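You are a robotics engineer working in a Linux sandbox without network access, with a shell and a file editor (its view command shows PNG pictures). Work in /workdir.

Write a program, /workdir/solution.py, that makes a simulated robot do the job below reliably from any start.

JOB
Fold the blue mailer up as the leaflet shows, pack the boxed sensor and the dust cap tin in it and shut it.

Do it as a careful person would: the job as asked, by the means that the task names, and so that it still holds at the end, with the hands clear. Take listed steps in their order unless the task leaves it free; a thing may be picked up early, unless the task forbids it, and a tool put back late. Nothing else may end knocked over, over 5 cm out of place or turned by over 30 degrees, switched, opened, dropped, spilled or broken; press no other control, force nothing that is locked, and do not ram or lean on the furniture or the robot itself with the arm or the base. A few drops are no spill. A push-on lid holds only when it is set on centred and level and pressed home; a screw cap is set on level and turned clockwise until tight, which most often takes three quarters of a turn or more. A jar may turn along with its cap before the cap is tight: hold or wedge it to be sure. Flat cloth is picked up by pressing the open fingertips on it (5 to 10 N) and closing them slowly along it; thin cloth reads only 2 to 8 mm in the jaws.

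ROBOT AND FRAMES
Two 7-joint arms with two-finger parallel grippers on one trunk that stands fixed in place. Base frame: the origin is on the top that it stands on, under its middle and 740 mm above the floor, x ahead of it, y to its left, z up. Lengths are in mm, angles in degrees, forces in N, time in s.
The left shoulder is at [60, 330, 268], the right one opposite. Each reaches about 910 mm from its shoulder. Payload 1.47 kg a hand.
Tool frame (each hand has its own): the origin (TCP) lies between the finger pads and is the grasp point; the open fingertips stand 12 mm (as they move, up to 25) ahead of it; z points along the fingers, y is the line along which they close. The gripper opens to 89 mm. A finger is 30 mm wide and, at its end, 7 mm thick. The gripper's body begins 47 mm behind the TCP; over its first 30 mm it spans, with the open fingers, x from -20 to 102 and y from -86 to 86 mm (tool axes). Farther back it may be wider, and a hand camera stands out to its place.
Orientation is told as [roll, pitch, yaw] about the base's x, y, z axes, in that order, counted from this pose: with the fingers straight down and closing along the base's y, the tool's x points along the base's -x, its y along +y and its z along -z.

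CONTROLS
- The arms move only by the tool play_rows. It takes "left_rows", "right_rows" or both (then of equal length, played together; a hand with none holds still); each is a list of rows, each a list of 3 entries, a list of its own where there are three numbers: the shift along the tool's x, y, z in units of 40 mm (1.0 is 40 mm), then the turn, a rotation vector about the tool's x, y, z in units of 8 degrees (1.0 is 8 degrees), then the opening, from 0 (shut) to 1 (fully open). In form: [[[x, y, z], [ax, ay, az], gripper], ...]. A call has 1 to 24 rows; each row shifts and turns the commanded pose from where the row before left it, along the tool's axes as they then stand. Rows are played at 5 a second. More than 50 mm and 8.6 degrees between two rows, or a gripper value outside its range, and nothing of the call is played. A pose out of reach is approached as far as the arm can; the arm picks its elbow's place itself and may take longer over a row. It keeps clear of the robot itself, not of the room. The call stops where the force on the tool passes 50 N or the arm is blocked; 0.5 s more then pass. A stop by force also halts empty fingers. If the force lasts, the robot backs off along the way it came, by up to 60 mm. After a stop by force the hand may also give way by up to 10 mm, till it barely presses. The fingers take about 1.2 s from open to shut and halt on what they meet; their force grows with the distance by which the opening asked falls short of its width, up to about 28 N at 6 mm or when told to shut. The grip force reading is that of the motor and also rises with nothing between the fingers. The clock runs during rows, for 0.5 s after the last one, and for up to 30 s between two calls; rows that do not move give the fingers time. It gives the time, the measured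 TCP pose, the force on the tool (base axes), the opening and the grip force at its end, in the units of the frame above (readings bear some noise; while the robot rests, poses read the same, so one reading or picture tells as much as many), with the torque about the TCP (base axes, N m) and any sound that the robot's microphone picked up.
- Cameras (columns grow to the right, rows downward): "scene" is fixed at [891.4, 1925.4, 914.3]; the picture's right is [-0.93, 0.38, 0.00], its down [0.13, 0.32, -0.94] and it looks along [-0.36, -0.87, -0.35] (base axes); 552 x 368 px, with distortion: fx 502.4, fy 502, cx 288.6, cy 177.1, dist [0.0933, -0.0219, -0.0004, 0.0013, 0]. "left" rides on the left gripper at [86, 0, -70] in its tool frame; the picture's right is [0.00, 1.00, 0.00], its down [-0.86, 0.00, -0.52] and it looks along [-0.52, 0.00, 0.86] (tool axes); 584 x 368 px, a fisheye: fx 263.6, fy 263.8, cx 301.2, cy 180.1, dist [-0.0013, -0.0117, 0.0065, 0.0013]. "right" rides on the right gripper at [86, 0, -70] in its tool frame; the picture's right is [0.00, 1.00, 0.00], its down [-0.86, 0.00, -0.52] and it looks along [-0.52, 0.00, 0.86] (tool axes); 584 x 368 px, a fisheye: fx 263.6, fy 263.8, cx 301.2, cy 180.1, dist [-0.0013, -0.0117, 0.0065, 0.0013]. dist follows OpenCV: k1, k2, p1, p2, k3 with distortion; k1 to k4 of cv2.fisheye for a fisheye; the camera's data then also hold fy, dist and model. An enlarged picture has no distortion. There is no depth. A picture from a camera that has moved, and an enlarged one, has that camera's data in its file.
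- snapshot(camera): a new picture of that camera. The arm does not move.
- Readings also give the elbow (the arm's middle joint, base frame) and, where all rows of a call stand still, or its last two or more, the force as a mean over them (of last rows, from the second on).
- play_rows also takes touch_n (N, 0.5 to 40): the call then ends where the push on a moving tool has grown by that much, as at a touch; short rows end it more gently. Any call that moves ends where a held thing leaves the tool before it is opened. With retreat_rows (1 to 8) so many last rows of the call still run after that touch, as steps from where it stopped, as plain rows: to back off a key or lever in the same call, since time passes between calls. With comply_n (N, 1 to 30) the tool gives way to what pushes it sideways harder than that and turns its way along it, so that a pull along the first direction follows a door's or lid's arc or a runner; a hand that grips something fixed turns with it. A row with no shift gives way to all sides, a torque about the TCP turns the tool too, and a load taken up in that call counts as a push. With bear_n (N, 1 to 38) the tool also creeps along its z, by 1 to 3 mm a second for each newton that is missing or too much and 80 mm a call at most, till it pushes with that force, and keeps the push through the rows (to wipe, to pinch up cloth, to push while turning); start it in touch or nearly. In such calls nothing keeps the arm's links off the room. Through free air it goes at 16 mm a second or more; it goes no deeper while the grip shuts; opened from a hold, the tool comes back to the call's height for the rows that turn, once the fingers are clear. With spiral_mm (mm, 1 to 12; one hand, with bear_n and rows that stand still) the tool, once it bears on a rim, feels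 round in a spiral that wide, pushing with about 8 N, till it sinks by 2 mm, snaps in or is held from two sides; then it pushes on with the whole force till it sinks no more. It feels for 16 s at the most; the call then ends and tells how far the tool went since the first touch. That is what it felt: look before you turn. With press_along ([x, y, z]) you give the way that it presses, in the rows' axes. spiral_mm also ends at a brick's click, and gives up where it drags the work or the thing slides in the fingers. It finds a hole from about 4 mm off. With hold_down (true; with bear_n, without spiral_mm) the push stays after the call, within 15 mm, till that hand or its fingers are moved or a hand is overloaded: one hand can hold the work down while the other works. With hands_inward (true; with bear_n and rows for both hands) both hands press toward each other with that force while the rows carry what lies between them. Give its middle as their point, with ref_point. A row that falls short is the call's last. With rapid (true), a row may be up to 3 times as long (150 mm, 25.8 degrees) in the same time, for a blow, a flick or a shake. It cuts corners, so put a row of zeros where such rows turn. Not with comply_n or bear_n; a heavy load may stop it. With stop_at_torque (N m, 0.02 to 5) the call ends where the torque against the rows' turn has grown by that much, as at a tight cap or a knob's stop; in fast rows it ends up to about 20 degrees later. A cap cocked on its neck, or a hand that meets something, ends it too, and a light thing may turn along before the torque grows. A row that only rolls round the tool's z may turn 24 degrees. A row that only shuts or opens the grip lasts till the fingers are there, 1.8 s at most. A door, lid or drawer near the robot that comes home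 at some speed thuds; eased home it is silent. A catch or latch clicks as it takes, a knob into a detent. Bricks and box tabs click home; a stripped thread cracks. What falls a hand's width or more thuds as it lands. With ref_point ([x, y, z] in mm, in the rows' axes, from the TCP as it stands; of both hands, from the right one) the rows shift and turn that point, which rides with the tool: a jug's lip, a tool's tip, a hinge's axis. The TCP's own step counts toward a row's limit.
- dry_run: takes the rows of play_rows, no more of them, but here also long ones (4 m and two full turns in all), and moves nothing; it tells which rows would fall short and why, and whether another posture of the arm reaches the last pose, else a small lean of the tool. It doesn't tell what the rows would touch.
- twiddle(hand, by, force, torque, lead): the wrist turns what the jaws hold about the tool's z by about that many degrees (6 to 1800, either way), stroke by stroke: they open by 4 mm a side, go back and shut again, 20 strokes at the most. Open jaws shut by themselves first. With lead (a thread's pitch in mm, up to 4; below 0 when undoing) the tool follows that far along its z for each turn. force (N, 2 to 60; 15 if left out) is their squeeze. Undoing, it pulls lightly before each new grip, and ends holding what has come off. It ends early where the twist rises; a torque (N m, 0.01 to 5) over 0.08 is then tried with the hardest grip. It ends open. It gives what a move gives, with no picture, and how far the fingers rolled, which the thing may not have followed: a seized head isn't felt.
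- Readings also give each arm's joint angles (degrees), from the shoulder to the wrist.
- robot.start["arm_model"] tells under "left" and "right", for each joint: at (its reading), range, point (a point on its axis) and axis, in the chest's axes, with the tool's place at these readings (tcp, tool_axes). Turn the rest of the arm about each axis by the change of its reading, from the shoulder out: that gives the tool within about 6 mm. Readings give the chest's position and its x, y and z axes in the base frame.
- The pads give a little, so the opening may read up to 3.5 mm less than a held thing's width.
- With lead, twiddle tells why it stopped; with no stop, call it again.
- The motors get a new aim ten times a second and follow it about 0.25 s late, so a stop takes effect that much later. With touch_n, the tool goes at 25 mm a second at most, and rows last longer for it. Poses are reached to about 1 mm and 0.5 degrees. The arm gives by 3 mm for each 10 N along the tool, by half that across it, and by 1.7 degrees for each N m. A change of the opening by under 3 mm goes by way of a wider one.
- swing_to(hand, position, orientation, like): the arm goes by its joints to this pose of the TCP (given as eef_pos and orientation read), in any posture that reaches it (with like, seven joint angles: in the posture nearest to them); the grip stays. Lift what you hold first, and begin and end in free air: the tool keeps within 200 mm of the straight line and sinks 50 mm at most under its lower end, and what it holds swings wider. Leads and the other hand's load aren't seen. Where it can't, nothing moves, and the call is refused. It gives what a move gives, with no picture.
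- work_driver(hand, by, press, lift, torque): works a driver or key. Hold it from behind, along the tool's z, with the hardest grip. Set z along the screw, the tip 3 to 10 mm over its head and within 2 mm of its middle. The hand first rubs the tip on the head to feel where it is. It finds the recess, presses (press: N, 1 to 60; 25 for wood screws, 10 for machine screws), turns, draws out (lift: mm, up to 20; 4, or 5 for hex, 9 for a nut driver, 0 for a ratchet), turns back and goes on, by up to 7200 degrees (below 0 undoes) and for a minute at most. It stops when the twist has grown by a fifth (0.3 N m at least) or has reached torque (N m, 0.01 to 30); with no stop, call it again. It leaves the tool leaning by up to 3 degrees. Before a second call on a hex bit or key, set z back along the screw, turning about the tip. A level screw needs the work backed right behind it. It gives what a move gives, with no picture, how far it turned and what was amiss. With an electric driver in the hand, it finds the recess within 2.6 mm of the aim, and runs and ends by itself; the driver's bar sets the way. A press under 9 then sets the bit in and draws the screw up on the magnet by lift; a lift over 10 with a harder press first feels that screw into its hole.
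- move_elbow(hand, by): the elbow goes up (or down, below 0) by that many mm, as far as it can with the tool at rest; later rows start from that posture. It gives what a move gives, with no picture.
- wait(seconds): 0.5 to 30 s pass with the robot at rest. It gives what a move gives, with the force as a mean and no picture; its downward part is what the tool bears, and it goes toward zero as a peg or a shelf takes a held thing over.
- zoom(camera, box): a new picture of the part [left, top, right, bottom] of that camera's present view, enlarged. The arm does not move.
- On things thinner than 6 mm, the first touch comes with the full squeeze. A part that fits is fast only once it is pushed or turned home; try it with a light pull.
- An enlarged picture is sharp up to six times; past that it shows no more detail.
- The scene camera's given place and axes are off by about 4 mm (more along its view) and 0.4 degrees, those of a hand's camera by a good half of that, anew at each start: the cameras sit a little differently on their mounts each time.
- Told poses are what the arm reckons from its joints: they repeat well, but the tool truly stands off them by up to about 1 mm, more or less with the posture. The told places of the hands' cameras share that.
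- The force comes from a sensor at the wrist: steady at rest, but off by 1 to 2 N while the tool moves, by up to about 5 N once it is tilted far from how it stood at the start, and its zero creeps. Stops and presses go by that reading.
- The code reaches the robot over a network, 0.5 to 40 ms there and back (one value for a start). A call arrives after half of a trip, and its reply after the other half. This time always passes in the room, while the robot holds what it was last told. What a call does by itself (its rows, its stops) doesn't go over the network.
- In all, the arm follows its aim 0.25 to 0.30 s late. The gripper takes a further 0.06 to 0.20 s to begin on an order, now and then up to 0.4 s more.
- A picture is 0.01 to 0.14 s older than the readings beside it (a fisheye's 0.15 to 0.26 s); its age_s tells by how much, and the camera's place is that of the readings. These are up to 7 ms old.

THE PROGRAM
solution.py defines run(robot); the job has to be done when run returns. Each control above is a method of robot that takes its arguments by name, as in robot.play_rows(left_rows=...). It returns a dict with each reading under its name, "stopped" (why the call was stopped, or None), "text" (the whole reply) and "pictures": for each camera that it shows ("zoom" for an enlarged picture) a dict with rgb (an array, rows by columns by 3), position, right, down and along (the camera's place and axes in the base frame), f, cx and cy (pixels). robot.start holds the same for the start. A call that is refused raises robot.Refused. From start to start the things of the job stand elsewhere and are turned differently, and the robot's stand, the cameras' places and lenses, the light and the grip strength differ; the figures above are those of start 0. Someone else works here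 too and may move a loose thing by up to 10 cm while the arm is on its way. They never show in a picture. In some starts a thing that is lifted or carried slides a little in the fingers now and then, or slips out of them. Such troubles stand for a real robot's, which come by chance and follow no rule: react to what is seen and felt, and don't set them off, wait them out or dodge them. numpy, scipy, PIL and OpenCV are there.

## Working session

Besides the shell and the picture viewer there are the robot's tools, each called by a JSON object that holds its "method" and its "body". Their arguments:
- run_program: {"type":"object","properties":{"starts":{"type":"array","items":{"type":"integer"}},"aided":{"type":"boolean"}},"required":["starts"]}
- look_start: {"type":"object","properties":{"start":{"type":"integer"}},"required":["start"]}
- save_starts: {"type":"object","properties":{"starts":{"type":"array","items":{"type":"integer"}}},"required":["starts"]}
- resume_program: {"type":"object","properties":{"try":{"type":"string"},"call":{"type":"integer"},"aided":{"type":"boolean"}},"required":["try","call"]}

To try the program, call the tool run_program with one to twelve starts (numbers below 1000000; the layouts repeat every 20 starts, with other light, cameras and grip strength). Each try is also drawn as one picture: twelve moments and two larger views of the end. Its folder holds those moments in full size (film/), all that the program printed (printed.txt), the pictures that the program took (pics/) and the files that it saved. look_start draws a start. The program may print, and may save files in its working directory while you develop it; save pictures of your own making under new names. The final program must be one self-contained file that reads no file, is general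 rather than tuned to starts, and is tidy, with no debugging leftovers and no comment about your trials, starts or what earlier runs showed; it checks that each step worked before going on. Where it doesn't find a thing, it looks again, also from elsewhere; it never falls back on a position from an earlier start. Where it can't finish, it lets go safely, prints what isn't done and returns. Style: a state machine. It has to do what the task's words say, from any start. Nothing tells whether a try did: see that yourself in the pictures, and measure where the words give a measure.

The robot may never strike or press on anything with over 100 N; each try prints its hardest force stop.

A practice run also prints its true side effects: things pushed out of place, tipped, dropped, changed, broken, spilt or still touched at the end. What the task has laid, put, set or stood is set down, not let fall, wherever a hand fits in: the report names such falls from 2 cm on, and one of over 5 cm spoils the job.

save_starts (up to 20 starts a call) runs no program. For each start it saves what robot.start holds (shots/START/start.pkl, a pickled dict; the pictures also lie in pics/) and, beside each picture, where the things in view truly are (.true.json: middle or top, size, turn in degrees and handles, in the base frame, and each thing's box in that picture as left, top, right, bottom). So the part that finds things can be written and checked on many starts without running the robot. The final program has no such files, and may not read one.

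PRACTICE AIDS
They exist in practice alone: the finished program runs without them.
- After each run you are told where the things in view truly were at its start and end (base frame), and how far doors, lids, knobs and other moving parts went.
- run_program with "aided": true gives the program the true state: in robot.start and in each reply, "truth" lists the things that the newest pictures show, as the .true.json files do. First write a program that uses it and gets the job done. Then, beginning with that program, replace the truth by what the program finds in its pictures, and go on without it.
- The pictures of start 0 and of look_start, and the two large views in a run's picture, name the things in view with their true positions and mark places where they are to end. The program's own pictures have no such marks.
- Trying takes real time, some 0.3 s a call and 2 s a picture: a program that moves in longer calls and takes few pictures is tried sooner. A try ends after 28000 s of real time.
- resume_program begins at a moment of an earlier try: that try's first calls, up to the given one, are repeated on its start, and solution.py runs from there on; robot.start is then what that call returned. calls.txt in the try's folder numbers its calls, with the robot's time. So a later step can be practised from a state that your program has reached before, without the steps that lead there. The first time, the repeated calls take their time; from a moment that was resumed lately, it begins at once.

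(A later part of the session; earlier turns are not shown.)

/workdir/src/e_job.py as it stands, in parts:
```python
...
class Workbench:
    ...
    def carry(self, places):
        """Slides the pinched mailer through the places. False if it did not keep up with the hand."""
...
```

{"method": "run_program", "body": {"starts": [10,19,30,39,0,6,14], "aided": true}}

```text
start 10: the program ran to its end; ended at 1291 s after 812 calls; force stops 1, the hardest at 50 N; side effects: none; picture: runs/073_start10/film.png
truly, at the start (base frame, mm): blue mailer middle [44.0, -161.0, 2.0], turned -167.0 degrees; boxed sensor middle [250.0, 42.0, 10.0], turned -131.0 degrees; blue mailer inside top [45.0, -165.0, 3.0], turned -167.0 degrees; dust cap tin middle [65.0, 183.0, 9.0], turned 28.0 degrees; leaflet middle [459.0, -83.0, 133.0], turned -101.0 degrees; blue mailer left lid wing middle [178.0, -302.0, 2.0], turned to 0.0 degrees (shut 90.0, open 0.0); blue mailer tuck flap middle [99.0, -400.0, 2.0], turned to -0.0 degrees (shut 90.0, open 0.0); blue mailer lid middle [81.0, -324.0, 2.0], turned to -0.0 degrees (shut 90.0, open 0.0); blue mailer left back ear middle [168.0, -218.0, 2.0], turned to 0.0 degrees (shut 90.0, open 0.0); blue mailer left inner wall middle [226.0, -120.0, 2.0], turned to 0.0 degrees (shut 90.0, open 0.0); blue mailer back wall middle [63.0, -243.0, 2.0], turned to -0.0 degrees (shut 90.0, open 0.0); blue mailer left wall top middle [193.0, -127.0, 2.0], turned to 0.0 degrees (shut 90.0, open 0.0); blue mailer right lid wing middle [-16.0, -346.0, 2.0], turned to 0.0 degrees (shut 90.0, open 0.0); blue mailer left outer wall middle [160.0, -135.0, 2.0], turned to -0.0 degrees (shut 90.0, open 0.0); blue mailer left front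 ear middle [132.0, -57.0, 2.0], turned to -0.0 degrees (shut 90.0, open 0.0); blue mailer right back ear middle [-43.0, -266.0, 2.0], turned to 0.0 degrees (shut 90.0, open 0.0)
truly, at the end (base frame, mm): blue mailer middle [357.0, 280.0, 2.0], turned -135.0 degrees; boxed sensor middle [381.0, 307.0, 13.0], turned 135.0 degrees; blue mailer inside top [360.0, 277.0, 3.0], turned -135.0 degrees; dust cap tin middle [335.0, 258.0, 12.0], turned -63.0 degrees; blue mailer tuck flap middle [404.0, 233.0, 193.0], turned to 0.6 degrees (shut 90.0, open 0.0); blue mailer right lid wing middle [330.0, 166.0, 115.0], turned to 0.6 degrees (shut 90.0, open 0.0); blue mailer right wall top middle [297.0, 220.0, 62.0], turned to 93.6 degrees (shut 90.0, open 0.0); blue mailer lid middle [401.0, 236.0, 114.0], turned to 0.1 degrees (shut 90.0, open 0.0); blue mailer right outer wall middle [294.0, 218.0, 32.0], turned to 89.6 degrees (shut 90.0, open 0.0); blue mailer right inner wall middle [300.0, 223.0, 32.0], turned to 85.8 degrees (shut 90.0, open 0.0); blue mailer front wall middle [320.0, 317.0, 32.0], turned to 91.2 degrees (shut 90.0, open 0.0); blue mailer left lid wing middle [471.0, 306.0, 115.0], turned to 1.1 degrees (shut 90.0, open 0.0); blue mailer left wall top middle [418.0, 340.0, 62.0], turned to 91.7 degrees (shut 90.0, open 0.0); blue mailer back wall middle [397.0, 240.0, 32.0], turned to 85.9 degrees (shut 90.0, open 0.0); blue mailer left inner wall middle [415.0, 337.0, 32.0], turned to 87.7 degrees (shut 90.0, open 0.0); blue mailer left outer wall middle [420.0, 342.0, 32.0], turned to 89.5 degrees (shut 90.0, open 0.0)
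truly, parts that move: blue mailer left lid wing turns from 90 (shut) to 0 (open) degrees: 0 at the start, 0 to 9.4 on the way, 1.1 at the end; blue mailer tuck flap turns from 90 (shut) to 0 (open) degrees: -0 at the start, -0 to 2.6 on the way, 0.6 at the end; blue mailer lid turns from 90 (shut) to 0 (open) degrees: -0 at the start, -0 to 9.8 on the way, 0.1 at the end; blue mailer left back ear turns from 90 (shut) to 0 (open) degrees: 0 at the start, -27.4 to 151.2 on the way, 89.4 at the end; blue mailer left inner wall turns from 90 (shut) to 0 (open) degrees: 0 at the start, 0 to 109.5 on the way, 87.7 at the end; blue mailer back wall turns from 90 (shut) to 0 (open) degrees: -0 at the start, -0 to 147.5 on the way, 85.9 at the end; blue mailer left wall top turns from 90 (shut) to 0 (open) degrees: 0 at the start, 0 to 96.8 on the way, 91.7 at the end; blue mailer right lid wing turns from 90 (shut) to 0 (open) degrees: 0 at the start, 0 to 0.8 on the way, 0.6 at the end

start 19: the program ran to its end; ended at 1452 s after 826 calls; force stops 0; side effects: none; picture: runs/073_start19/film.png
truly, at the start (base frame, mm): blue mailer middle [97.0, -155.0, 2.0], turned -104.0 degrees; boxed sensor middle [315.0, 148.0, 10.0], turned 85.0 degrees; blue mailer inside top [101.0, -156.0, 3.0], turned -104.0 degrees; dust cap tin middle [279.0, -5.0, 9.0], turned -85.0 degrees; leaflet middle [567.0, -88.0, 133.0], turned -78.0 degrees; blue mailer left lid wing middle [283.0, -100.0, 2.0], turned to 0.0 degrees (shut 90.0, open 0.0); blue mailer tuck flap middle [334.0, -216.0, 2.0], turned to -0.0 degrees (shut 90.0, open 0.0); blue mailer left back ear middle [204.0, -70.0, 2.0], turned to 0.0 degrees (shut 90.0, open 0.0); blue mailer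 right lid wing middle [234.0, -292.0, 2.0], turned to 0.0 degrees (shut 90.0, open 0.0); blue mailer left inner wall middle [143.0, 25.0, 2.0], turned to 0.0 degrees (shut 90.0, open 0.0); blue mailer left wall top middle [135.0, -7.0, 2.0], turned to 0.0 degrees (shut 90.0, open 0.0); blue mailer lid middle [258.0, -196.0, 2.0], turned to -0.0 degrees (shut 90.0, open 0.0); blue mailer left outer wall middle [126.0, -40.0, 2.0], turned to -0.0 degrees (shut 90.0, open 0.0); blue mailer right back ear middle [150.0, -280.0, 2.0], turned to 0.0 degrees (shut 90.0, open 0.0); blue mailer back wall middle [178.0, -176.0, 2.0], turned to -0.0 degrees (shut 90.0, open 0.0)
truly, at the end (base frame, mm): blue mailer right wall top middle [301.0, 297.0, 63.0], turned to 90.2 degrees (shut 90.0, open 0.0); blue mailer right front ear middle [327.0, 312.0, 31.0], turned to 89.5 degrees (shut 90.0, open 0.0); blue mailer right outer wall middle [299.0, 300.0, 32.0], turned to 89.5 degrees (shut 90.0, open 0.0); blue mailer right lid wing middle [305.0, 288.0, 38.0], turned to 95.6 degrees (shut 90.0, open 0.0); blue mailer right inner wall middle [303.0, 294.0, 33.0], turned to 89.1 degrees (shut 90.0, open 0.0); blue mailer lid middle [344.0, 223.0, 60.0], turned to 91.3 degrees (shut 90.0, open 0.0); blue mailer front wall middle [391.0, 251.0, 32.0], turned to 89.1 degrees (shut 90.0, open 0.0); blue mailer tuck flap middle [388.0, 249.0, 31.0], turned to 88.3 degrees (shut 90.0, open 0.0); blue mailer back wall middle [299.0, 197.0, 32.0], turned to 91.3 degrees (shut 90.0, open 0.0); blue mailer left wall top middle [387.0, 150.0, 63.0], turned to 89.8 degrees (shut 90.0, open 0.0)
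truly, parts that move: blue mailer left lid wing turns from 90 (shut) to 0 (open) degrees: 0 at the start, 0 to 164.9 on the way, 94 at the end; blue mailer tuck flap turns from 90 (shut) to 0 (open) degrees: -0 at the start, -0 to 115.4 on the way, 88.3 at the end; blue mailer left back ear turns from 90 (shut) to 0 (open) degrees: 0 at the start, -22.9 to 154.5 on the way, 89.5 at the end; blue mailer right lid wing turns from 90 (shut) to 0 (open) degrees: 0 at the start, -16.9 to 163.3 on the way, 95.6 at the end; blue mailer left inner wall turns from 90 (shut) to 0 (open) degrees: 0 at the start, 0 to 102.7 on the way, 89.5 at the end; blue mailer left wall top turns from 90 (shut) to 0 (open) degrees: 0 at the start, 0 to 92.3 on the way, 89.8 at the end; blue mailer lid turns from 90 (shut) to 0 (open) degrees: -0 at the start, -1.9 to 91.3 on the way, 91.3 at the end; blue mailer left outer wall turns from 90 (shut) to 0 (open) degrees: -0 at the start, -0 to 90.4 on the way, 89.5 at the end

start 30: the program ran to its end; ended at 1325 s after 810 calls; force stops 0; side effects: none; picture: runs/073_start30/film.png
truly, at the start (base frame, mm): blue mailer middle [44.0, -161.0, 2.0], turned -167.0 degrees; boxed sensor middle [250.0, 42.0, 10.0], turned -131.0 degrees; blue mailer inside top [45.0, -165.0, 3.0], turned -167.0 degrees; dust cap tin middle [65.0, 183.0, 9.0], turned 28.0 degrees; leaflet middle [459.0, -83.0, 133.0], turned -101.0 degrees; blue mailer left inner wall middle [226.0, -120.0, 2.0], turned to 0.0 degrees (shut 90.0, open 0.0); blue mailer left wall top middle [193.0, -127.0, 2.0], turned to 0.0 degrees (shut 90.0, open 0.0); blue mailer left lid wing middle [178.0, -302.0, 2.0], turned to 0.0 degrees (shut 90.0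, open 0.0); blue mailer left outer wall middle [160.0, -135.0, 2.0], turned to -0.0 degrees (shut 90.0, open 0.0); blue mailer tuck flap middle [99.0, -400.0, 2.0], turned to -0.0 degrees (shut 90.0, open 0.0); blue mailer left front ear middle [132.0, -57.0, 2.0], turned to -0.0 degrees (shut 90.0, open 0.0); blue mailer left back ear middle [168.0, -218.0, 2.0], turned to 0.0 degrees (shut 90.0, open 0.0)
truly, at the end (base frame, mm): blue mailer middle [359.0, 280.0, 2.0], turned -135.0 degrees; boxed sensor middle [384.0, 308.0, 13.0], turned 136.0 degrees; blue mailer inside top [361.0, 277.0, 3.0], turned -135.0 degrees; dust cap tin middle [338.0, 259.0, 12.0], turned -153.0 degrees; blue mailer tuck flap middle [408.0, 230.0, 192.0], turned to 0.4 degrees (shut 90.0, open 0.0); blue mailer right lid wing middle [335.0, 163.0, 114.0], turned to -6.9 degrees (shut 90.0, open 0.0); blue mailer right wall top middle [298.0, 219.0, 63.0], turned to 87.2 degrees (shut 90.0, open 0.0); blue mailer lid middle [404.0, 235.0, 114.0], turned to 0.2 degrees (shut 90.0, open 0.0); blue mailer right inner wall middle [301.0, 222.0, 33.0], turned to 92.1 degrees (shut 90.0, open 0.0); blue mailer right outer wall middle [296.0, 217.0, 32.0], turned to 89.5 degrees (shut 90.0, open 0.0); blue mailer front wall middle [321.0, 317.0, 32.0], turned to 91.2 degrees (shut 90.0, open 0.0); blue mailer left lid wing middle [474.0, 305.0, 114.0], turned to 1.1 degrees (shut 90.0, open 0.0); blue mailer left wall top middle [419.0, 340.0, 62.0], turned to 91.3 degrees (shut 90.0, open 0.0); blue mailer back wall middle [398.0, 240.0, 32.0], turned to 84.7 degrees (shut 90.0, open 0.0); blue mailer left inner wall middle [416.0, 337.0, 32.0], turned to 88.0 degrees (shut 90.0, open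 0.0); blue mailer left outer wall middle [421.0, 342.0, 32.0], turned to 89.5 degrees (shut 90.0, open 0.0)
truly, parts that move: blue mailer left inner wall turns from 90 (shut) to 0 (open) degrees: 0 at the start, -0.1 to 108.1 on the way, 88 at the end; blue mailer left wall top turns from 90 (shut) to 0 (open) degrees: 0 at the start, 0 to 93.2 on the way, 91.3 at the end; blue mailer left lid wing turns from 90 (shut) to 0 (open) degrees: 0 at the start, 0 to 8.8 on the way, 1.1 at the end; blue mailer left outer wall turns from 90 (shut) to 0 (open) degrees: -0 at the start, -0 to 90.4 on the way, 89.5 at the end; blue mailer tuck flap turns from 90 (shut) to 0 (open) degrees: -0 at the start, -0.9 to 2.5 on the way, 0.4 at the end; blue mailer left front ear turns from 90 (shut) to 0 (open) degrees: -0 at the start, -21.7 to 165.5 on the way, 89.5 at the end; blue mailer left back ear turns from 90 (shut) to 0 (open) degrees: 0 at the start, -26.4 to 146.6 on the way, 89.4 at the end; blue mailer back wall turns from 90 (shut) to 0 (open) degrees: -0 at the start, -0.1 to 147.2 on the way, 84.7 at the end

start 39: the program ran to its end; ended at 459 s after 317 calls; force stops 1, the hardest at 50 N; side effects: none; picture: runs/073_start39/film.png
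truly, at the start (base frame, mm): blue mailer middle [97.0, -155.0, 2.0], turned -104.0 degrees; boxed sensor middle [315.0, 148.0, 10.0], turned 85.0 degrees; blue mailer inside top [101.0, -156.0, 3.0], turned -104.0 degrees; dust cap tin middle [279.0, -5.0, 9.0], turned -85.0 degrees; leaflet middle [567.0, -88.0, 133.0], turned -78.0 degrees; blue mailer left lid wing middle [283.0, -100.0, 2.0], turned to 0.0 degrees (shut 90.0, open 0.0); blue mailer right lid wing middle [234.0, -293.0, 2.0], turned to 0.0 degrees (shut 90.0, open 0.0); blue mailer tuck flap middle [334.0, -216.0, 2.0], turned to -0.0 degrees (shut 90.0, open 0.0); blue mailer left back ear middle [204.0, -70.0, 2.0], turned to 0.0 degrees (shut 90.0, open 0.0); blue mailer lid middle [258.0, -196.0, 2.0], turned to -0.0 degrees (shut 90.0, open 0.0); blue mailer right back ear middle [150.0, -281.0, 2.0], turned to 0.0 degrees (shut 90.0, open 0.0)
truly, at the end (base frame, mm): blue mailer middle [230.0, 110.0, 2.0], turned 35.0 degrees; boxed sensor middle [427.0, 135.0, 10.0], turned -59.0 degrees; blue mailer inside top [228.0, 113.0, 3.0], turned 35.0 degrees; dust cap tin middle [289.0, -372.0, 9.0], turned -85.0 degrees; blue mailer left back ear middle [94.0, 115.0, 2.0], turned to 0.4 degrees (shut 90.0, open 0.0); blue mailer left outer wall middle [133.0, 41.0, 2.0], turned to 0.1 degrees (shut 90.0, open 0.0); blue mailer left wall top middle [105.0, 22.0, 2.0], turned to -0.0 degrees (shut 90.0, open 0.0); blue mailer back wall middle [182.0, 179.0, 2.0], turned to 0.0 degrees (shut 90.0, open 0.0); blue mailer left inner wall middle [78.0, 3.0, 2.0], turned to -0.0 degrees (shut 90.0, open 0.0); blue mailer left lid wing middle [53.0, 189.0, 2.0], turned to 0.0 degrees (shut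 90.0, open 0.0); blue mailer left front ear middle [189.0, -20.0, 2.0], turned to 0.2 degrees (shut 90.0, open 0.0); blue mailer lid middle [134.0, 246.0, 2.0], turned to -0.0 degrees (shut 90.0, open 0.0); blue mailer front wall middle [278.0, 42.0, 2.0], turned to 0.1 degrees (shut 90.0, open 0.0); blue mailer right back ear middle [271.0, 240.0, 2.0], turned to 0.1 degrees (shut 90.0, open 0.0); blue mailer right outer wall middle [327.0, 178.0, 2.0], turned to 0.1 degrees (shut 90.0, open 0.0); blue mailer tuck flap middle [89.0, 310.0, 2.0], turned to -0.0 degrees (shut 90.0, open 0.0)
truly, parts that move: blue mailer left lid wing turns from 90 (shut) to 0 (open) degrees: 0 at the start, 0 to 0 on the way, 0 at the end; blue mailer right lid wing turns from 90 (shut) to 0 (open) degrees: 0 at the start, 0 to 0.1 on the way, 0.1 at the end; blue mailer tuck flap turns from 90 (shut) to 0 (open) degrees: -0 at the start, -0.1 to -0 on the way, -0 at the end; blue mailer left back ear turns from 90 (shut) to 0 (open) degrees: 0 at the start, 0 to 0.4 on the way, 0.4 at the end; blue mailer lid turns from 90 (shut) to 0 (open) degrees: -0 at the start, -0 to -0 on the way, -0 at the end; blue mailer right back ear turns from 90 (shut) to 0 (open) degrees: 0 at the start, 0 to 0.1 on the way, 0.1 at the end; blue mailer back wall turns from 90 (shut) to 0 (open) degrees: -0 at the start, -0 to 0.1 on the way, 0 at the end; blue mailer right outer wall turns from 90 (shut) to 0 (open) degrees: -0 at the start, -0 to 0.3 on the way, 0.1 at the end

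start 0: the program ran to its end; ended at 905 s after 496 calls; force stops 1, the hardest at 50 N; side effects: none; picture: runs/073_start0/film.png
truly, at the start (base frame, mm): blue mailer middle [199.0, 81.0, 2.0], turned 126.0 degrees; boxed sensor middle [225.0, -218.0, 10.0], turned -41.0 degrees; blue mailer inside top [196.0, 79.0, 3.0], turned 126.0 degrees; dust cap tin middle [240.0, -320.0, 9.0], turned -59.0 degrees; blue mailer left front ear middle [330.0, 42.0, 2.0], turned to -0.0 degrees (shut 90.0, open 0.0); blue mailer left wall top middle [289.0, -42.0, 2.0], turned to 0.0 degrees (shut 90.0, open 0.0); blue mailer left outer wall middle [269.0, -15.0, 2.0], turned to -0.0 degrees (shut 90.0, open 0.0); blue mailer left inner wall middle [309.0, -69.0, 2.0], turned to 0.0 degrees (shut 90.0, open 0.0); blue mailer front wall middle [267.0, 131.0, 2.0], turned to 0.0 degrees (shut 90.0, open 0.0); blue mailer left back ear middle [196.0, -55.0, 2.0], turned to 0.0 degrees (shut 90.0, open 0.0); blue mailer back wall middle [131.0, 32.0, 2.0], turned to -0.0 degrees (shut 90.0, open 0.0); blue mailer right front ear middle [202.0, 218.0, 2.0], turned to -0.0 degrees (shut 90.0, open 0.0); blue mailer right outer wall middle [129.0, 178.0, 2.0], turned to -0.0 degrees (shut 90.0, open 0.0); blue mailer left lid wing middle [123.0, -97.0, 2.0], turned to 0.0 degrees (shut 90.0, open 0.0); blue mailer right wall top middle [110.0, 205.0, 2.0], turned to 0.0 degrees (shut 90.0, open 0.0); blue mailer lid middle [65.0, -16.0, 2.0], turned to -0.0 degrees (shut 90.0, open 0.0)
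truly, at the end (base frame, mm): blue mailer middle [223.0, 317.0, 2.0], turned 93.0 degrees; boxed sensor middle [234.0, 280.0, 13.0], turned 3.0 degrees; blue mailer inside top [219.0, 317.0, 3.0], turned 93.0 degrees; dust cap tin middle [228.0, 348.0, 12.0], turned -55.0 degrees; blue mailer tuck flap middle [200.0, 316.0, 176.0], turned to 62.8 degrees (shut 90.0, open 0.0); blue mailer front wall middle [279.0, 320.0, 32.0], turned to 83.8 degrees (shut 90.0, open 0.0); blue mailer right lid wing middle [189.0, 390.0, 113.0], turned to 97.6 degrees (shut 90.0, open 0.0); blue mailer left lid wing middle [196.0, 242.0, 113.0], turned to 97.0 degrees (shut 90.0, open 0.0); blue mailer right front ear middle [251.0, 404.0, 33.0], turned to 89.4 degrees (shut 90.0, open 0.0); blue mailer left front ear middle [260.0, 234.0, 33.0], turned to 89.4 degrees (shut 90.0, open 0.0); blue mailer right wall top middle [218.0, 403.0, 63.0], turned to 87.7 degrees (shut 90.0, open 0.0); blue mailer left wall top middle [227.0, 232.0, 62.0], turned to 91.6 degrees (shut 90.0, open 0.0); blue mailer lid middle [170.0, 315.0, 114.0], turned to 8.0 degrees (shut 90.0, open 0.0); blue mailer right inner wall middle [218.0, 399.0, 33.0], turned to 91.6 degrees (shut 90.0, open 0.0); blue mailer left inner wall middle [227.0, 236.0, 32.0], turned to 87.8 degrees (shut 90.0, open 0.0); blue mailer right outer wall middle [218.0, 406.0, 32.0], turned to 89.5 degrees (shut 90.0, open 0.0)
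truly, parts that move: blue mailer left front ear turns from 90 (shut) to 0 (open) degrees: -0 at the start, -18.9 to 161.6 on the way, 89.4 at the end; blue mailer left wall top turns from 90 (shut) to 0 (open) degrees: 0 at the start, 0 to 96.5 on the way, 91.6 at the end; blue mailer left outer wall turns from 90 (shut) to 0 (open) degrees: -0 at the start, -2.4 to 90.4 on the way, 89.5 at the end; blue mailer left inner wall turns from 90 (shut) to 0 (open) degrees: 0 at the start, 0 to 109.5 on the way, 87.8 at the end; blue mailer front wall turns from 90 (shut) to 0 (open) degrees: 0 at the start, 0 to 144.8 on the way, 83.8 at the end; blue mailer left back ear turns from 90 (shut) to 0 (open) degrees: 0 at the start, -27.8 to 147.5 on the way, 89.5 at the end; blue mailer back wall turns from 90 (shut) to 0 (open) degrees: -0 at the start, -0 to 148 on the way, 87 at the end; blue mailer right front ear turns from 90 (shut) to 0 (open) degrees: -0 at the start, -18.9 to 155.5 on the way, 89.4 at the end

start 6: the program ran to its end; ended at 296 s after 173 calls; force stops 0; side effects: none; picture: runs/073_start6/film.png
truly, at the start (base frame, mm): blue mailer middle [211.0, 130.0, 2.0], turned 90.0 degrees; boxed sensor middle [317.0, -60.0, 10.0], turned 67.0 degrees; blue mailer inside top [207.0, 130.0, 3.0], turned 90.0 degrees; dust cap tin middle [302.0, -199.0, 9.0], turned 39.0 degrees; blue mailer right front ear middle [293.0, 239.0, 2.0], turned to -0.0 degrees (shut 90.0, open 0.0); blue mailer front wall middle [295.0, 131.0, 2.0], turned to 0.0 degrees (shut 90.0, open 0.0); blue mailer right wall top middle [210.0, 283.0, 2.0], turned to 0.0 degrees (shut 90.0, open 0.0); blue mailer right outer wall middle [211.0, 249.0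, 2.0], turned to -0.0 degrees (shut 90.0, open 0.0); blue mailer right inner wall middle [210.0, 317.0, 2.0], turned to 0.0 degrees (shut 90.0, open 0.0); blue mailer left inner wall middle [212.0, -56.0, 2.0], turned to 0.0 degrees (shut 90.0, open 0.0); blue mailer left front ear middle [295.0, 23.0, 2.0], turned to -0.0 degrees (shut 90.0, open 0.0); blue mailer left wall top middle [212.0, -22.0, 2.0], turned to 0.0 degrees (shut 90.0, open 0.0); blue mailer left outer wall middle [212.0, 11.0, 2.0], turned to -0.0 degrees (shut 90.0, open 0.0); blue mailer right back ear middle [128.0, 238.0, 2.0], turned to 0.0 degrees (shut 90.0, open 0.0); blue mailer back wall middle [127.0, 130.0, 2.0], turned to -0.0 degrees (shut 90.0, open 0.0); blue mailer left back ear middle [129.0, 21.0, 2.0], turned to 0.0 degrees (shut 90.0, open 0.0)
truly, at the end (base frame, mm): blue mailer middle [294.0, 102.0, 2.0], turned -178.0 degrees; boxed sensor middle [297.0, -279.0, 10.0], turned 0.0 degrees; blue mailer inside top [294.0, 98.0, 3.0], turned -178.0 degrees; dust cap tin middle [289.0, -372.0, 9.0], turned 40.0 degrees; blue mailer tuck flap middle [296.0, 42.0, 193.0], turned to 1.3 degrees (shut 90.0, open 0.0); blue mailer left lid wing middle [395.0, 47.0, 115.0], turned to 0.2 degrees (shut 90.0, open 0.0); blue mailer lid middle [296.0, 44.0, 114.0], turned to 0.8 degrees (shut 90.0, open 0.0); blue mailer left back ear middle [404.0, 46.0, 30.0], turned to -12.0 degrees (shut 90.0, open 0.0); blue mailer right lid wing middle [197.0, 38.0, 115.0], turned to -9.2 degrees (shut 90.0, open 0.0); blue mailer back wall middle [296.0, 47.0, 32.0], turned to 87.2 degrees (shut 90.0, open 0.0); blue mailer left outer wall middle [413.0, 106.0, 1.0], turned to -1.9 degrees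 (shut 90.0, open 0.0); blue mailer left wall top middle [447.0, 106.0, -1.0], turned to -0.0 degrees (shut 90.0, open 0.0); blue mailer right back ear middle [188.0, 40.0, 30.0], turned to -12.0 degrees (shut 90.0, open 0.0); blue mailer left inner wall middle [480.0, 107.0, -2.0], turned to -0.0 degrees (shut 90.0, open 0.0); blue mailer left front ear middle [401.0, 164.0, 30.0], turned to -6.6 degrees (shut 90.0, open 0.0)
truly, parts that move: blue mailer right front ear turns from 90 (shut) to 0 (open) degrees: -0 at the start, -18 to -0 on the way, -6.6 at the end; blue mailer front wall turns from 90 (shut) to 0 (open) degrees: 0 at the start, 0 to 144.4 on the way, 85.5 at the end; blue mailer right wall top turns from 90 (shut) to 0 (open) degrees: 0 at the start, -0.7 to 0 on the way, -0.5 at the end; blue mailer right outer wall turns from 90 (shut) to 0 (open) degrees: -0 at the start, -0 to 0.7 on the way, -0 at the end; blue mailer right inner wall turns from 90 (shut) to 0 (open) degrees: 0 at the start, 0 to 0.7 on the way, 0.5 at the end; blue mailer left inner wall turns from 90 (shut) to 0 (open) degrees: 0 at the start, 0 to 0 on the way, -0 at the end; blue mailer left front ear turns from 90 (shut) to 0 (open) degrees: -0 at the start, -18 to -0 on the way, -6.6 at the end; blue mailer left wall top turns from 90 (shut) to 0 (open) degrees: 0 at the start, 0 to 0 on the way, -0 at the end

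start 14: the program ran to its end; ended at 812 s after 492 calls; force stops 0; side effects: none; picture: runs/073_start14/film.png
truly, at the start (base frame, mm): blue mailer middle [147.0, 163.0, 2.0], turned 59.0 degrees; boxed sensor middle [189.0, -192.0, 10.0], turned 147.0 degrees; blue mailer inside top [144.0, 165.0, 3.0], turned 59.0 degrees; dust cap tin middle [99.0, 9.0, 12.0], turned 115.0 degrees; blue mailer front wall middle [219.0, 121.0, 2.0], turned to 0.0 degrees (shut 90.0, open 0.0); blue mailer right front ear middle [274.0, 214.0, 2.0], turned to -0.0 degrees (shut 90.0, open 0.0); blue mailer right inner wall middle [243.0, 323.0, 2.0], turned to 0.0 degrees (shut 90.0, open 0.0); blue mailer left front ear middle [163.0, 28.0, 2.0], turned to -0.0 degrees (shut 90.0, open 0.0); blue mailer right wall top middle [226.0, 295.0, 2.0], turned to 0.0 degrees (shut 90.0, open 0.0); blue mailer right outer wall middle [208.0, 266.0, 2.0], turned to -0.0 degrees (shut 90.0, open 0.0); blue mailer right back ear middle [132.0, 299.0, 2.0], turned to 0.0 degrees (shut 90.0, open 0.0); blue mailer left outer wall middle [86.0, 61.0, 2.0], turned to -0.0 degrees (shut 90.0, open 0.0); blue mailer left wall top middle [69.0, 32.0, 2.0], turned to 0.0 degrees (shut 90.0, open 0.0); blue mailer left inner wall middle [52.0, 4.0, 2.0], turned to 0.0 degrees (shut 90.0, open 0.0)
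truly, at the end (base frame, mm): blue mailer right wall top middle [233.0, 158.0, 63.0], turned to 90.2 degrees (shut 90.0, open 0.0); blue mailer right front ear middle [259.0, 174.0, 31.0], turned to 89.5 degrees (shut 90.0, open 0.0)
truly, parts that move: blue mailer front wall turns from 90 (shut) to 0 (open) degrees: 0 at the start, 0 to 144.4 on the way, 89.1 at the end; blue mailer right front ear turns from 90 (shut) to 0 (open) degrees: -0 at the start, -17.8 to 158 on the way, 89.5 at the end; blue mailer right inner wall turns from 90 (shut) to 0 (open) degrees: 0 at the start, 0 to 100.3 on the way, 89.2 at the end; blue mailer left front ear turns from 90 (shut) to 0 (open) degrees: -0 at the start, -17.8 to 160.3 on the way, 89.5 at the end; blue mailer right wall top turns from 90 (shut) to 0 (open) degrees: 0 at the start, -0.7 to 98.2 on the way, 90.2 at the end; blue mailer right outer wall turns from 90 (shut) to 0 (open) degrees: -0 at the start, -0 to 90.4 on the way, 89.6 at the end; blue mailer right back ear turns from 90 (shut) to 0 (open) degrees: 0 at the start, -27.8 to 155.8 on the way, 89.5 at the end; blue mailer left outer wall turns from 90 (shut) to 0 (open) degrees: -0 at the start, -2.5 to 90.4 on the way, 89.6 at the end
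```

```bash
cd /workdir; cat > dev/b2.sh <<'EOF'
cd /workdir; for n in $2; do d=runs/$1_start$n; echo "#### $d"; awk '/^==/{st=$0; next} /^  L[0-9]/{next} /^  item/{next} /heard/{next} /held thing left/{next} /carry.*True/{next} {if(st!=""){print st; st=""}; print}' $d/log.txt | sed 's/ hand out of reach, approached as far as the arm can//; s/array//g; s/  */ /g; s/ it found no way there; nothing moved//' | cut -c1-${3:-200}; done
EOF
sh dev/b2.sh 073 "10 19 39" 210
```

```text
#### runs/073_start10
== find the things call0 t0.0 real0
 look_ahead Backdrop(leaflet=([460. , -88. , -10.5]), wall=np.float64(672.0))
== raise the front wall call94 t170.7 real237
 seek_station ('front wall', [280.0, 280.0, 0.0], 'left', (0, 1))
 shove [-190. 49.] 4 meant [-25.1 20.1 14.5] got [-25.9 19.8 14.5]
 shove [ 72. 236.] 17 meant [28.8 80.7 75. ] got [18.9 77.8 74. ]
 STOP 434.4 stopped in row 12 (left hand): the force on the tool passed its limit raise_front/slide_blank/slide_toward/shove/shove
Could not raise the front wall: the left hand was stopped: stopped in row 12 (left hand): the force on the tool passed its limit at 50 N (the readings are from after the stop); the commanded pose is now the mea
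== raise the front wall call291 t436.9 real589
 shove [190. -49.] 10 meant [85.5 46.8 43.5] got [52.8 53.7 39.5]
 l t506.0 F[-9. -3. 33.] gap0.0 raise_front/bear
== set the front wall call381 t545.9 real764
 seek_station ('set', [280.0, 260.0, 345.0], 'left', (40, 1))
== raise the back wall call403 t593.1 real873
 seek_station ('back wall', [300.0, 360.0, 330.0], 'right', (55, -1))
== fold the left ears call477 t736.6 real1201
 seek_station ('side -1', [215.0, 100.0, 240.0], 'right', (55, 1))
 REACH 786.8 fold_ears/bring_to/let_go ['right: row 4 (row 4: the arm would meet the other arm; short by 17.0 mm and 0.0 degrees)'] [([ 62., 52., 20., 62., -17., 69., 170.])] [([252., 323., 106.])]
 REACH 791.7 fold_ears/bring_to/pinch/go/stand_back/travel/travel ['right: row 2 (row 2: the arm would meet the other arm; short by 21.0 mm and 0.0 degrees)'] [([ 61., 44., 21., 66., -15., 73., 169.])] [([246.,
 REACH 792.7 fold_ears/bring_to/pinch/go/stand_back/travel/travel ['right: row 1 (row 1: the arm would meet the other arm; short by 41.0 mm and 0.0 degrees)'] [([ 61., 44., 21., 66., -15., 73., 169.])] [([246.,
== fold the right ears call577 t920.6 real1543
 seek_station ('side 1', [290.0, 230.0, 90.0], 'right', (-55, -1))
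== pack the sensor call667 t1070.4 real1850
 seek_station ('pack', [260.0, 80.0, 30.0], 'right', (-55, -1))
== fold the right wing call766 t1209.1 real2052
 seek_station ('lid 1', [360.0, 280.0, 225.0], 'left', (0, -1))
 REACH 1273.0 fold_wing/bring_to/pinch/go/stand_back/travel/travel ['right: row 4 (row 4: the arm would meet the other arm; short by 7.0 mm and 0.0 degrees)'] [([ 81., 33., -11., 65., 6., 83., 25.])] [([240., 2
Could not fold the right wing: the right hand has no way round the leaflet.
 REACH 1275.6 withdraw ['right: row 1 (row 1: the arm would meet the other arm; short by 22.0 mm and 0.0 degrees)'] [([ 81., 32., -11., 66., 6., 82., 25.])] [([240., 270., 273.])]
== fold the right wing call798 t1275.6 real2178
 REACH 1280.0 fold_wing/bring_to/pinch/go/stand_back/travel/travel ['right: row 1 (row 1: the arm would meet the other arm; short by 26.0 mm and 0.0 degrees)'] [([ 81., 32., -11., 66., 6., 82., 25.])] [([240., 
Could not fold the right wing: the right hand has no way round the leaflet.
 REACH 1282.1 withdraw ['right: row 1 (row 1: the arm would meet the other arm; short by 21.0 mm and 0.0 degrees)'] [([ 81., 32., -11., 66., 6., 82., 25.])] [([240., 268., 274.])]
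== fold the right wing call804 t1282.1 real2191
 REACH 1286.4 fold_wing/bring_to/pinch/go/stand_back/travel/travel ['right: row 1 (row 1: the arm would meet the other arm; short by 23.0 mm and 0.0 degrees)'] [([ 81., 32., -11., 66., 6., 83., 25.])] [([239., 
Could not fold the right wing: the right hand has no way round the leaflet.
 REACH 1288.5 withdraw ['right: row 1 (row 1: the arm would meet the other arm; short by 20.0 mm and 0.0 degrees)'] [([ 80., 32., -11., 66., 6., 83., 25.])] [([239., 267., 276.])]
 REACH 1290.6 withdraw ['right: row 1 (row 1: the arm would meet the other arm; short by 17.0 mm and 0.0 degrees)'] [([ 80., 32., -11., 66., 6., 83., 25.])] [([239., 267., 276.])]
Not done: fold the right wing, fold the tuck flap, fold the left wing, check the flaps, shut the lid.
end t 1290.6 real 2205
#### runs/073_start19
== find the things call0 t0.0 real0
 look_ahead Backdrop(leaflet=([564., -92., 12.]), wall=np.float64(716.0))
== raise the front wall call66 t106.9 real161
 seek_station ('front wall', [220.0, 60.0, 30.0], 'left', (0, 1))
 shove [ 72. 236.] 17 meant [-27.9 81. 75. ] got [-31.7 43. 52.4]
 shove [ 72. 236.] 7 meant [-26. 22.3 28.1] got [-26.9 16.8 28. ]
 shove [190. -49.] 10 meant [43.5 87.2 43.5] got [39.9 54.2 30.3]
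 shove [190. -49.] 4 meant [ 5.2 32.8 14.5] got [-5.4 27.7 14.2]
 REACH 301.6 raise_front/go/travel/travel ["right: row 3 (row 3: the arm would meet the robot's body; short by 21.0 mm and 0.0 degrees)"] [([ 173., -8., -70., 132., -49., 72., -140.])] [([120., 74., 187.])]
Could not raise the front wall: the right hand did not get to its work.
== raise the front wall call191 t301.6 real429
 REACH 395.3 raise_front ["right: row 6 (row 6: the arm would meet the robot's body; short by 14.0 mm and 0.0 degrees)"] [([ 95., 5., 5., 132., -47., 62., -140.])] [([125., 93., 140.])]
== set the front wall call260 t396.4 real551
 seek_station ('set', [240.0, 40.0, 135.0], 'left', (40, -1))
== raise the back wall call283 t450.7 real643
 seek_station ('back wall', [310.0, 330.0, 315.0], 'right', (55, -1))
== fold the left ears call376 t625.0 real1018
 seek_station ('side -1', [245.0, 80.0, 237.0], 'right', (55, 1))
== fold the right ears call461 t799.0 real1391
 seek_station ('side 1', [275.0, 100.0, 75.0], 'right', (-55, -1))
== lock the right wall call498 t891.5 real1555
Could not lock the right wall: the side wall's tabs do not hold.
== pack the sensor call571 t1003.8 real1780
 seek_station ('pack', [260.0, 80.0, 90.0], 'right', (-55, -1))
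== fold the right wing call667 t1123.2 real1945
 seek_station ('lid 1', [260.0, 80.0, 30.0], 'right', (0, -1))
== fold the tuck flap call713 t1209.6 real2120
 seek_station ('lid -1', [280.0, 160.0, 120.0], 'left', (0, 1))
== check the flaps call760 t1323.3 real2410
 seek_station ('shut', [340.0, 220.0, 120.0], 'left', (0, 1))
== shut the lid call792 t1375.8 real2527
The mailer is folded, packed and shut.
end t 1452.2 real 2641
#### runs/073_start39
== find the things call0 t0.0 real0
 look_ahead Backdrop(leaflet=([568., -92., 12.]), wall=np.float64(716.0))
== raise the front wall call66 t103.8 real179
 seek_station ('front wall', [240.0, 100.0, 30.0], 'left', (0, 1))
 STOP 142.2 stopped in row 17 (left hand): the force on the tool passed its limit raise_front/slide_blank/slide_toward/shove/shove
Could not raise the front wall: the left hand was stopped: stopped in row 17 (left hand): the force on the tool passed its limit at 50 N (the readings are from after the stop); the commanded pose is now the mea
== raise the front wall call81 t144.7 real245
 shove [ 72. 236.] 10 meant [-34.3 37.3 42.2] got [-34.8 26.1 42.5]
 shove [190. -49.] 13 meant [ 40.7 120.8 58.1] got [42. 29. 24.9]
 shove [190. -49.] 7 meant [ 8.1 65.3 29. ] got [-15.1 53.1 27.3]
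 refused swing_to right [147. 32. 139.] [ 96. -9. -1. 148. -53. 54. -144.]
 REACH 359.9 raise_front/go/travel/travel/take_posture ["right: row 13 (row 13: the arm would meet the robot's body; short by 15.0 mm and 5.0 degrees)"] [([ 70., -11., 24., 149., -48., 52., -144.])] [([159., 27
 REACH 360.6 raise_front/go/travel/travel ["right: row 1 (row 1: the arm would meet the robot's body; short by 13.0 mm and 5.0 degrees)"] [([ 70., -11., 24., 149., -48., 51., -144.])] [([160., 27., 143.])]
Could not raise the front wall: the right hand did not get to its work.
== raise the front wall call241 t360.6 real532
 REACH 453.9 raise_front/travel/travel ['left: row 2 (row 2: the arm would meet the other arm; short by 40.0 mm and 0.0 degrees)'] [([ 54., -31., 2., 131., 2., 85., -91.])] [([224., 79., 312.])]
Could not raise the front wall: the left hand did not get to its work.
 REACH 456.8 withdraw ["right: row 4 (row 4: the arm would meet the robot's body; short by 28.0 mm and 0.0 degrees)"] [([ 22., 63., 86., 135., -96., 101., -125.])] [([129., 96., 67.])]
 REACH 458.8 withdraw ['right: row 1 (row 1: the arm would meet the other arm; short by 23.0 mm and 0.0 degrees)'] [([ 22., 63., 86., 135., -96., 101., -125.])] [([129., 96., 67.])]
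Not done: raise the front wall, set the front wall, raise the back wall, fold the left ears, lock the left wall, fold the right ears, lock the right wall, pack the sensor, pack the tin, fold the right wing, fol
end t 458.8 real 669
```

```bash
cd /workdir && sh dev/b2.sh 073 "30 0 6 14" 190 | grep -v "withdraw"; grep -B3 -A8 "STOP" runs/073_start0/log.txt | cut -c1-150 | head -30; grep -n -B2 -A12 "STOP 434" runs/073_start10/log.txt | cut -c1-120 | head -8;  sed -n '/== lock the right/,/== pack the s/p' runs/073_start19/log.txt | cut -c1-170
```

```text
#### runs/073_start30
== find the things call0 t0.0 real0
 look_ahead Backdrop(leaflet=([460. , -84. , -10.5]), wall=np.float64(672.0))
== raise the front wall call104 t190.3 real287
 seek_station ('front wall', [280.0, 280.0, 0.0], 'left', (0, 1))
 shove [-190. 49.] 4 meant [-24.3 21.1 14.5] got [-24.6 17. 14.3]
 shove [ 72. 236.] 17 meant [27.6 81.1 75. ] got [17.4 74. 74.8]
 shove [190. -49.] 13 meant [114.7 55.7 58.1] got [85. 65.2 55.6]
 l t516.0 F[-13. -3. 45.] gap0.0 raise_front/bear
 l t518.8 F[-8. -0. 40.] gap0.0 raise_front/bear
 l t524.9 F[-6. 4. 38.] gap0.0 raise_front/bear
== set the front wall call371 t555.9 real813
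 seek_station ('set', [280.0, 260.0, 345.0], 'left', (40, 1))
== raise the back wall call393 t604.5 real936
 seek_station ('back wall', [305.0, 350.0, 324.0], 'right', (55, -1))
== fold the left ears call465 t751.5 real1300
 seek_station ('side -1', [215.0, 100.0, 240.0], 'right', (55, 1))
== fold the right ears call573 t952.8 real1641
 seek_station ('side 1', [290.0, 230.0, 90.0], 'right', (-55, -1))
 REACH 970.2 fold_ears/bring_to/pinch/go/stand_back/travel/travel ['right: row 4 (row 4: the arm would meet the other arm; short by 8.0 mm and 0.0 degrees)'] [([ 73., -8., 11., 118., 2., 69.
 REACH 971.1 fold_ears/bring_to/pinch/go/stand_back/travel/travel ['right: row 1 (row 1: the arm would meet the other arm; short by 39.0 mm and 0.0 degrees)'] [([ 73., -8., 11., 118., 2., 69
== pack the sensor call660 t1100.1 real1927
 seek_station ('pack', [260.0, 80.0, 30.0], 'right', (-55, -1))
== fold the right wing call764 t1244.2 real2151
 seek_station ('lid 1', [360.0, 280.0, 225.0], 'left', (0, -1))
 REACH 1307.0 fold_wing/bring_to/pinch/go/stand_back/travel/travel ['right: row 4 (row 4: the arm would meet the other arm; short by 11.0 mm and 0.0 degrees)'] [([ 81., 33., -12., 66., 7., 8
Could not fold the right wing: the right hand has no way round the leaflet.
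== fold the right wing call796 t1309.9 real2281
 REACH 1314.3 fold_wing/bring_to/pinch/go/stand_back/travel/travel ['right: row 1 (row 1: the arm would meet the other arm; short by 30.0 mm and 0.0 degrees)'] [([ 81., 33., -12., 66., 7., 8
Could not fold the right wing: the right hand has no way round the leaflet.
== fold the right wing call802 t1316.5 real2292
 REACH 1321.0 fold_wing/bring_to/pinch/go/stand_back/travel/travel ['right: row 1 (row 1: the arm would meet the other arm; short by 28.0 mm and 0.0 degrees)'] [([ 81., 32., -12., 66., 7., 8
Could not fold the right wing: the right hand has no way round the leaflet.
Not done: fold the right wing, fold the tuck flap, fold the left wing, check the flaps, shut the lid.
end t 1325.4 real 2306
#### runs/073_start0
== find the things call0 t0.0 real0
 look_ahead None
== fold the left ears call162 t274.9 real441
 seek_station ('side -1', [240.0, 80.0, 243.0], 'right', (55, 1))
== fold the right ears call223 t413.8 real710
 seek_station ('side 1', [275.0, 100.0, 75.0], 'right', (-55, -1))
== pack the sensor call282 t535.6 real1017
 seek_station ('pack', [260.0, 80.0, 90.0], 'right', (-55, -1))
== fold the right wing call362 t641.8 real1198
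 seek_station ('lid 1', [280.0, 100.0, 30.0], 'right', (0, -1))
== fold the tuck flap call406 t726.9 real1382
 seek_station ('lid -1', [360.0, 320.0, 90.0], 'left', (0, 1))
== check the flaps call451 t835.7 real1615
 seek_station ('shut', [340.0, 220.0, 120.0], 'left', (0, 1))
Could not check the flaps: the front wall is not between the fingers.
== check the flaps call467 t866.1 real1682
Could not check the flaps: the front wall is not between the fingers.
== check the flaps call479 t881.4 real1706
 STOP 899.9 stopped in row 3 (left hand): the force on the tool passed its limit a check_flaps/leave_at/bring_to/pinch
Could not check the flaps: the left hand was stopped: stopped in row 3 (left hand): the force on the tool passed its limit at 50 N (the readings are from after the stop); the commanded pose 
Not done: check the flaps, shut the lid.
end t 905.5 real 1738
#### runs/073_start6
== find the things call0 t0.0 real0
 look_ahead None
== fold the left ears call161 t264.0 real443
 seek_station ('side -1', [215.0, 100.0, 240.0], 'right', (55, 1))
Could not fold the left ears: the right hand has no way round the leaflet.
== fold the left ears call167 t290.3 real485
Could not fold the left ears: the right hand has no way round the leaflet.
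== fold the left ears call170 t291.9 real491
Could not fold the left ears: the right hand has no way round the leaflet.
Not done: fold the left ears, lock the left wall, fold the right ears, lock the right wall, pack the sensor, pack the tin, fold the right wing, fold the tuck flap, fold the left wing, check 
end t 296.1 real 500
#### runs/073_start14
== find the things call0 t0.0 real0
 look_ahead None
== shut the lid call458 t733.9 real1397
The mailer is folded, packed and shut.
end t 812.3 real 1488
    carry ('right', (55, 1), np.True_)
  L21 t368 [240.  84. 243.] err[-1.5  0.  -0.2] ag0.74 o125762 d0.3 b80/76 fe-90/93 be-91/85
== lock the left wall call196 t368.0 real608
    STOP 394.7 stopped in row 4 (left hand): the held thing left the tool; the comman lock_side/seat_tabs
    STOP 398.2 stopped in row 1 (left hand): the held thing left the tool; the comman lock_side/seat_tabs
    STOP 399.6 stopped in row 4 (left hand): the held thing left the tool; the comman lock_side/seat_tabs
    heard 404.6  click, click
== fold the right ears call223 t413.8 real710
    seek_station ('side 1', [275.0, 100.0, 75.0], 'right', (-55, -1))
  L22 t433 [241.  86. 243.] err[-2.1  0.1  0. ] ag0.61 o103152 d0.6 b87/85 l-4/1 fe-90/90 be-90/89 o-92/90 t-91/93 i-88/86
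  L23 t456 [240.  84. 243.] err[-0.2  0.2  0.2] ag0.81 o54201 d0.4 l0/1
  L24 t472 [276. 102.  75.] err[ 2.3 -0.3  0.2] ag0.77 o53075 d0.4 
    carry ('right', (-55, -1), np.True_)
  L25 t500 [275. 102.  76.] err[1.8 0.3 0.6] ag0.71 o99641 d0.5 fe+90/90 be+92/81
== lock the right wall call260 t500.3 real900
    STOP 520.5 stopped in row 4 (left hand): the held thing left the tool; the comman lock_side/seat_tabs
    heard 526.3  click, click
== pack the sensor call282 t535.6 real1017
    seek_station ('pack', [260.0, 80.0, 90.0], 'right', (-55, -1))
  L26 t545 [274. 102.  75.] err[1.7 1.3 0.2] ag0.64 o87978 d0.5 be+90/90 o+91/90 t+91/88 i+88/91
  L27 t560 [273. 102.  75.] err[1.6 2.1 0.3] ag0.72 o56794 d0.5 
  L28 t569 [261.  79.  90.] err[2.5 0.1 0.3] ag0.81 o52055 d0.3 
    carry ('right', (-55, -1), np.True_)
  L29 t573 [261.  79.  90.] err[2.2 0.1 0.3] ag0.84 o47702 d0.3 
--
  L50 t882 [250. 319.  93.] err[0.2 1.3 0.6] ag0.92 o29494 d0.9 f86/84 t55/59
  L51 t890 [251. 320.  93.] err[0.7 0.  0.5] ag0.93 o13487 d0.5 b89/89
  L52 t898 [248. 319.  93.] err[ 0.3 -0.4 -0.1] tilt1 ag0.80 o36949 d0.6 t59/71 w+103/98
    STOP 899.9 stopped in row 3 (left hand): the force on the tool passed its limit a check_flaps/leave_at/bring_to/pinch
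Could not check the flaps: the left hand was stopped: stopped in row 3 (left hand): the force on the tool passed its limit at 50 N (the readings are f
30-    shove [ 72. 236.] 17 meant [28.8 80.7 75. ] got [18.9 77.8 74. ]
31-  L15 t430 [116. 307. 291.] err[ 0.2  2.  -0.3] ag0.98 o55480 d0.4 
32:    STOP 434.4 stopped in row 12 (left hand): the force on the tool passed its limit  raise_front/slide_blank/slide_t
33-Could not raise the front wall: the left hand was stopped: stopped in row 12 (left hand): the force on the tool passe
34-== raise the front wall call291 t436.9 real589
35-  L16 t438 [139. 317. 303.] err[ 0.5  1.7 -0.3] ag0.97 o33978 d0.5 
36-  L17 t442 [138. 317. 303.] err[ 0.7  1.2 -0.2] ag0.97 o55139 d0.4 
37-  L18 t454 [191. 371. 342.] err[1.  1.6 0.1] ag0.96 o30145 d0.4 
== lock the right wall call498 t891.5 real1555
  L51 t932 [278. 101.  75.] err[-0.1 -0.6 -0.4] tilt1 ag0.79 o99680 d0.2 l3/0 fe+90/89
  L52 t932 [278. 101.  75.] err[-0.2 -0.7 -0.4] tilt1 ag0.62 o94645 d0.3 t+80 i+94
  L53 t932 [277. 101.  75.] err[-0.2 -0.2  0. ] tilt1 ag0.60 o87425 d0.6 o+90 t+91 i+88
Could not lock the right wall: the side wall's tabs do not hold.
== lock the right wall call529 t940.7 real1663
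  L54 t942 [278. 100.  75.] err[-0.9 -0.9 -0.3] ag0.81 o76392 d0.5 be+96 o+0 t+0 i+0
  L55 t956 [278. 100.  75.] err[-0.6 -0.8 -0.1] ag0.80 o57510 d0.3 
  L56 t965 [275. 101.  75.] err[ 0.6  0.2 -0.3] tilt1 ag0.81 o49550 d0.5 
    carry ('right', (-55, -1), np.True_)
    STOP 987.5 stopped in row 4 (left hand): the held thing left the tool; the comman lock_side/seat_tabs
    heard 999.8  click, click
== pack the sensor call571 t1003.8 real1780
```

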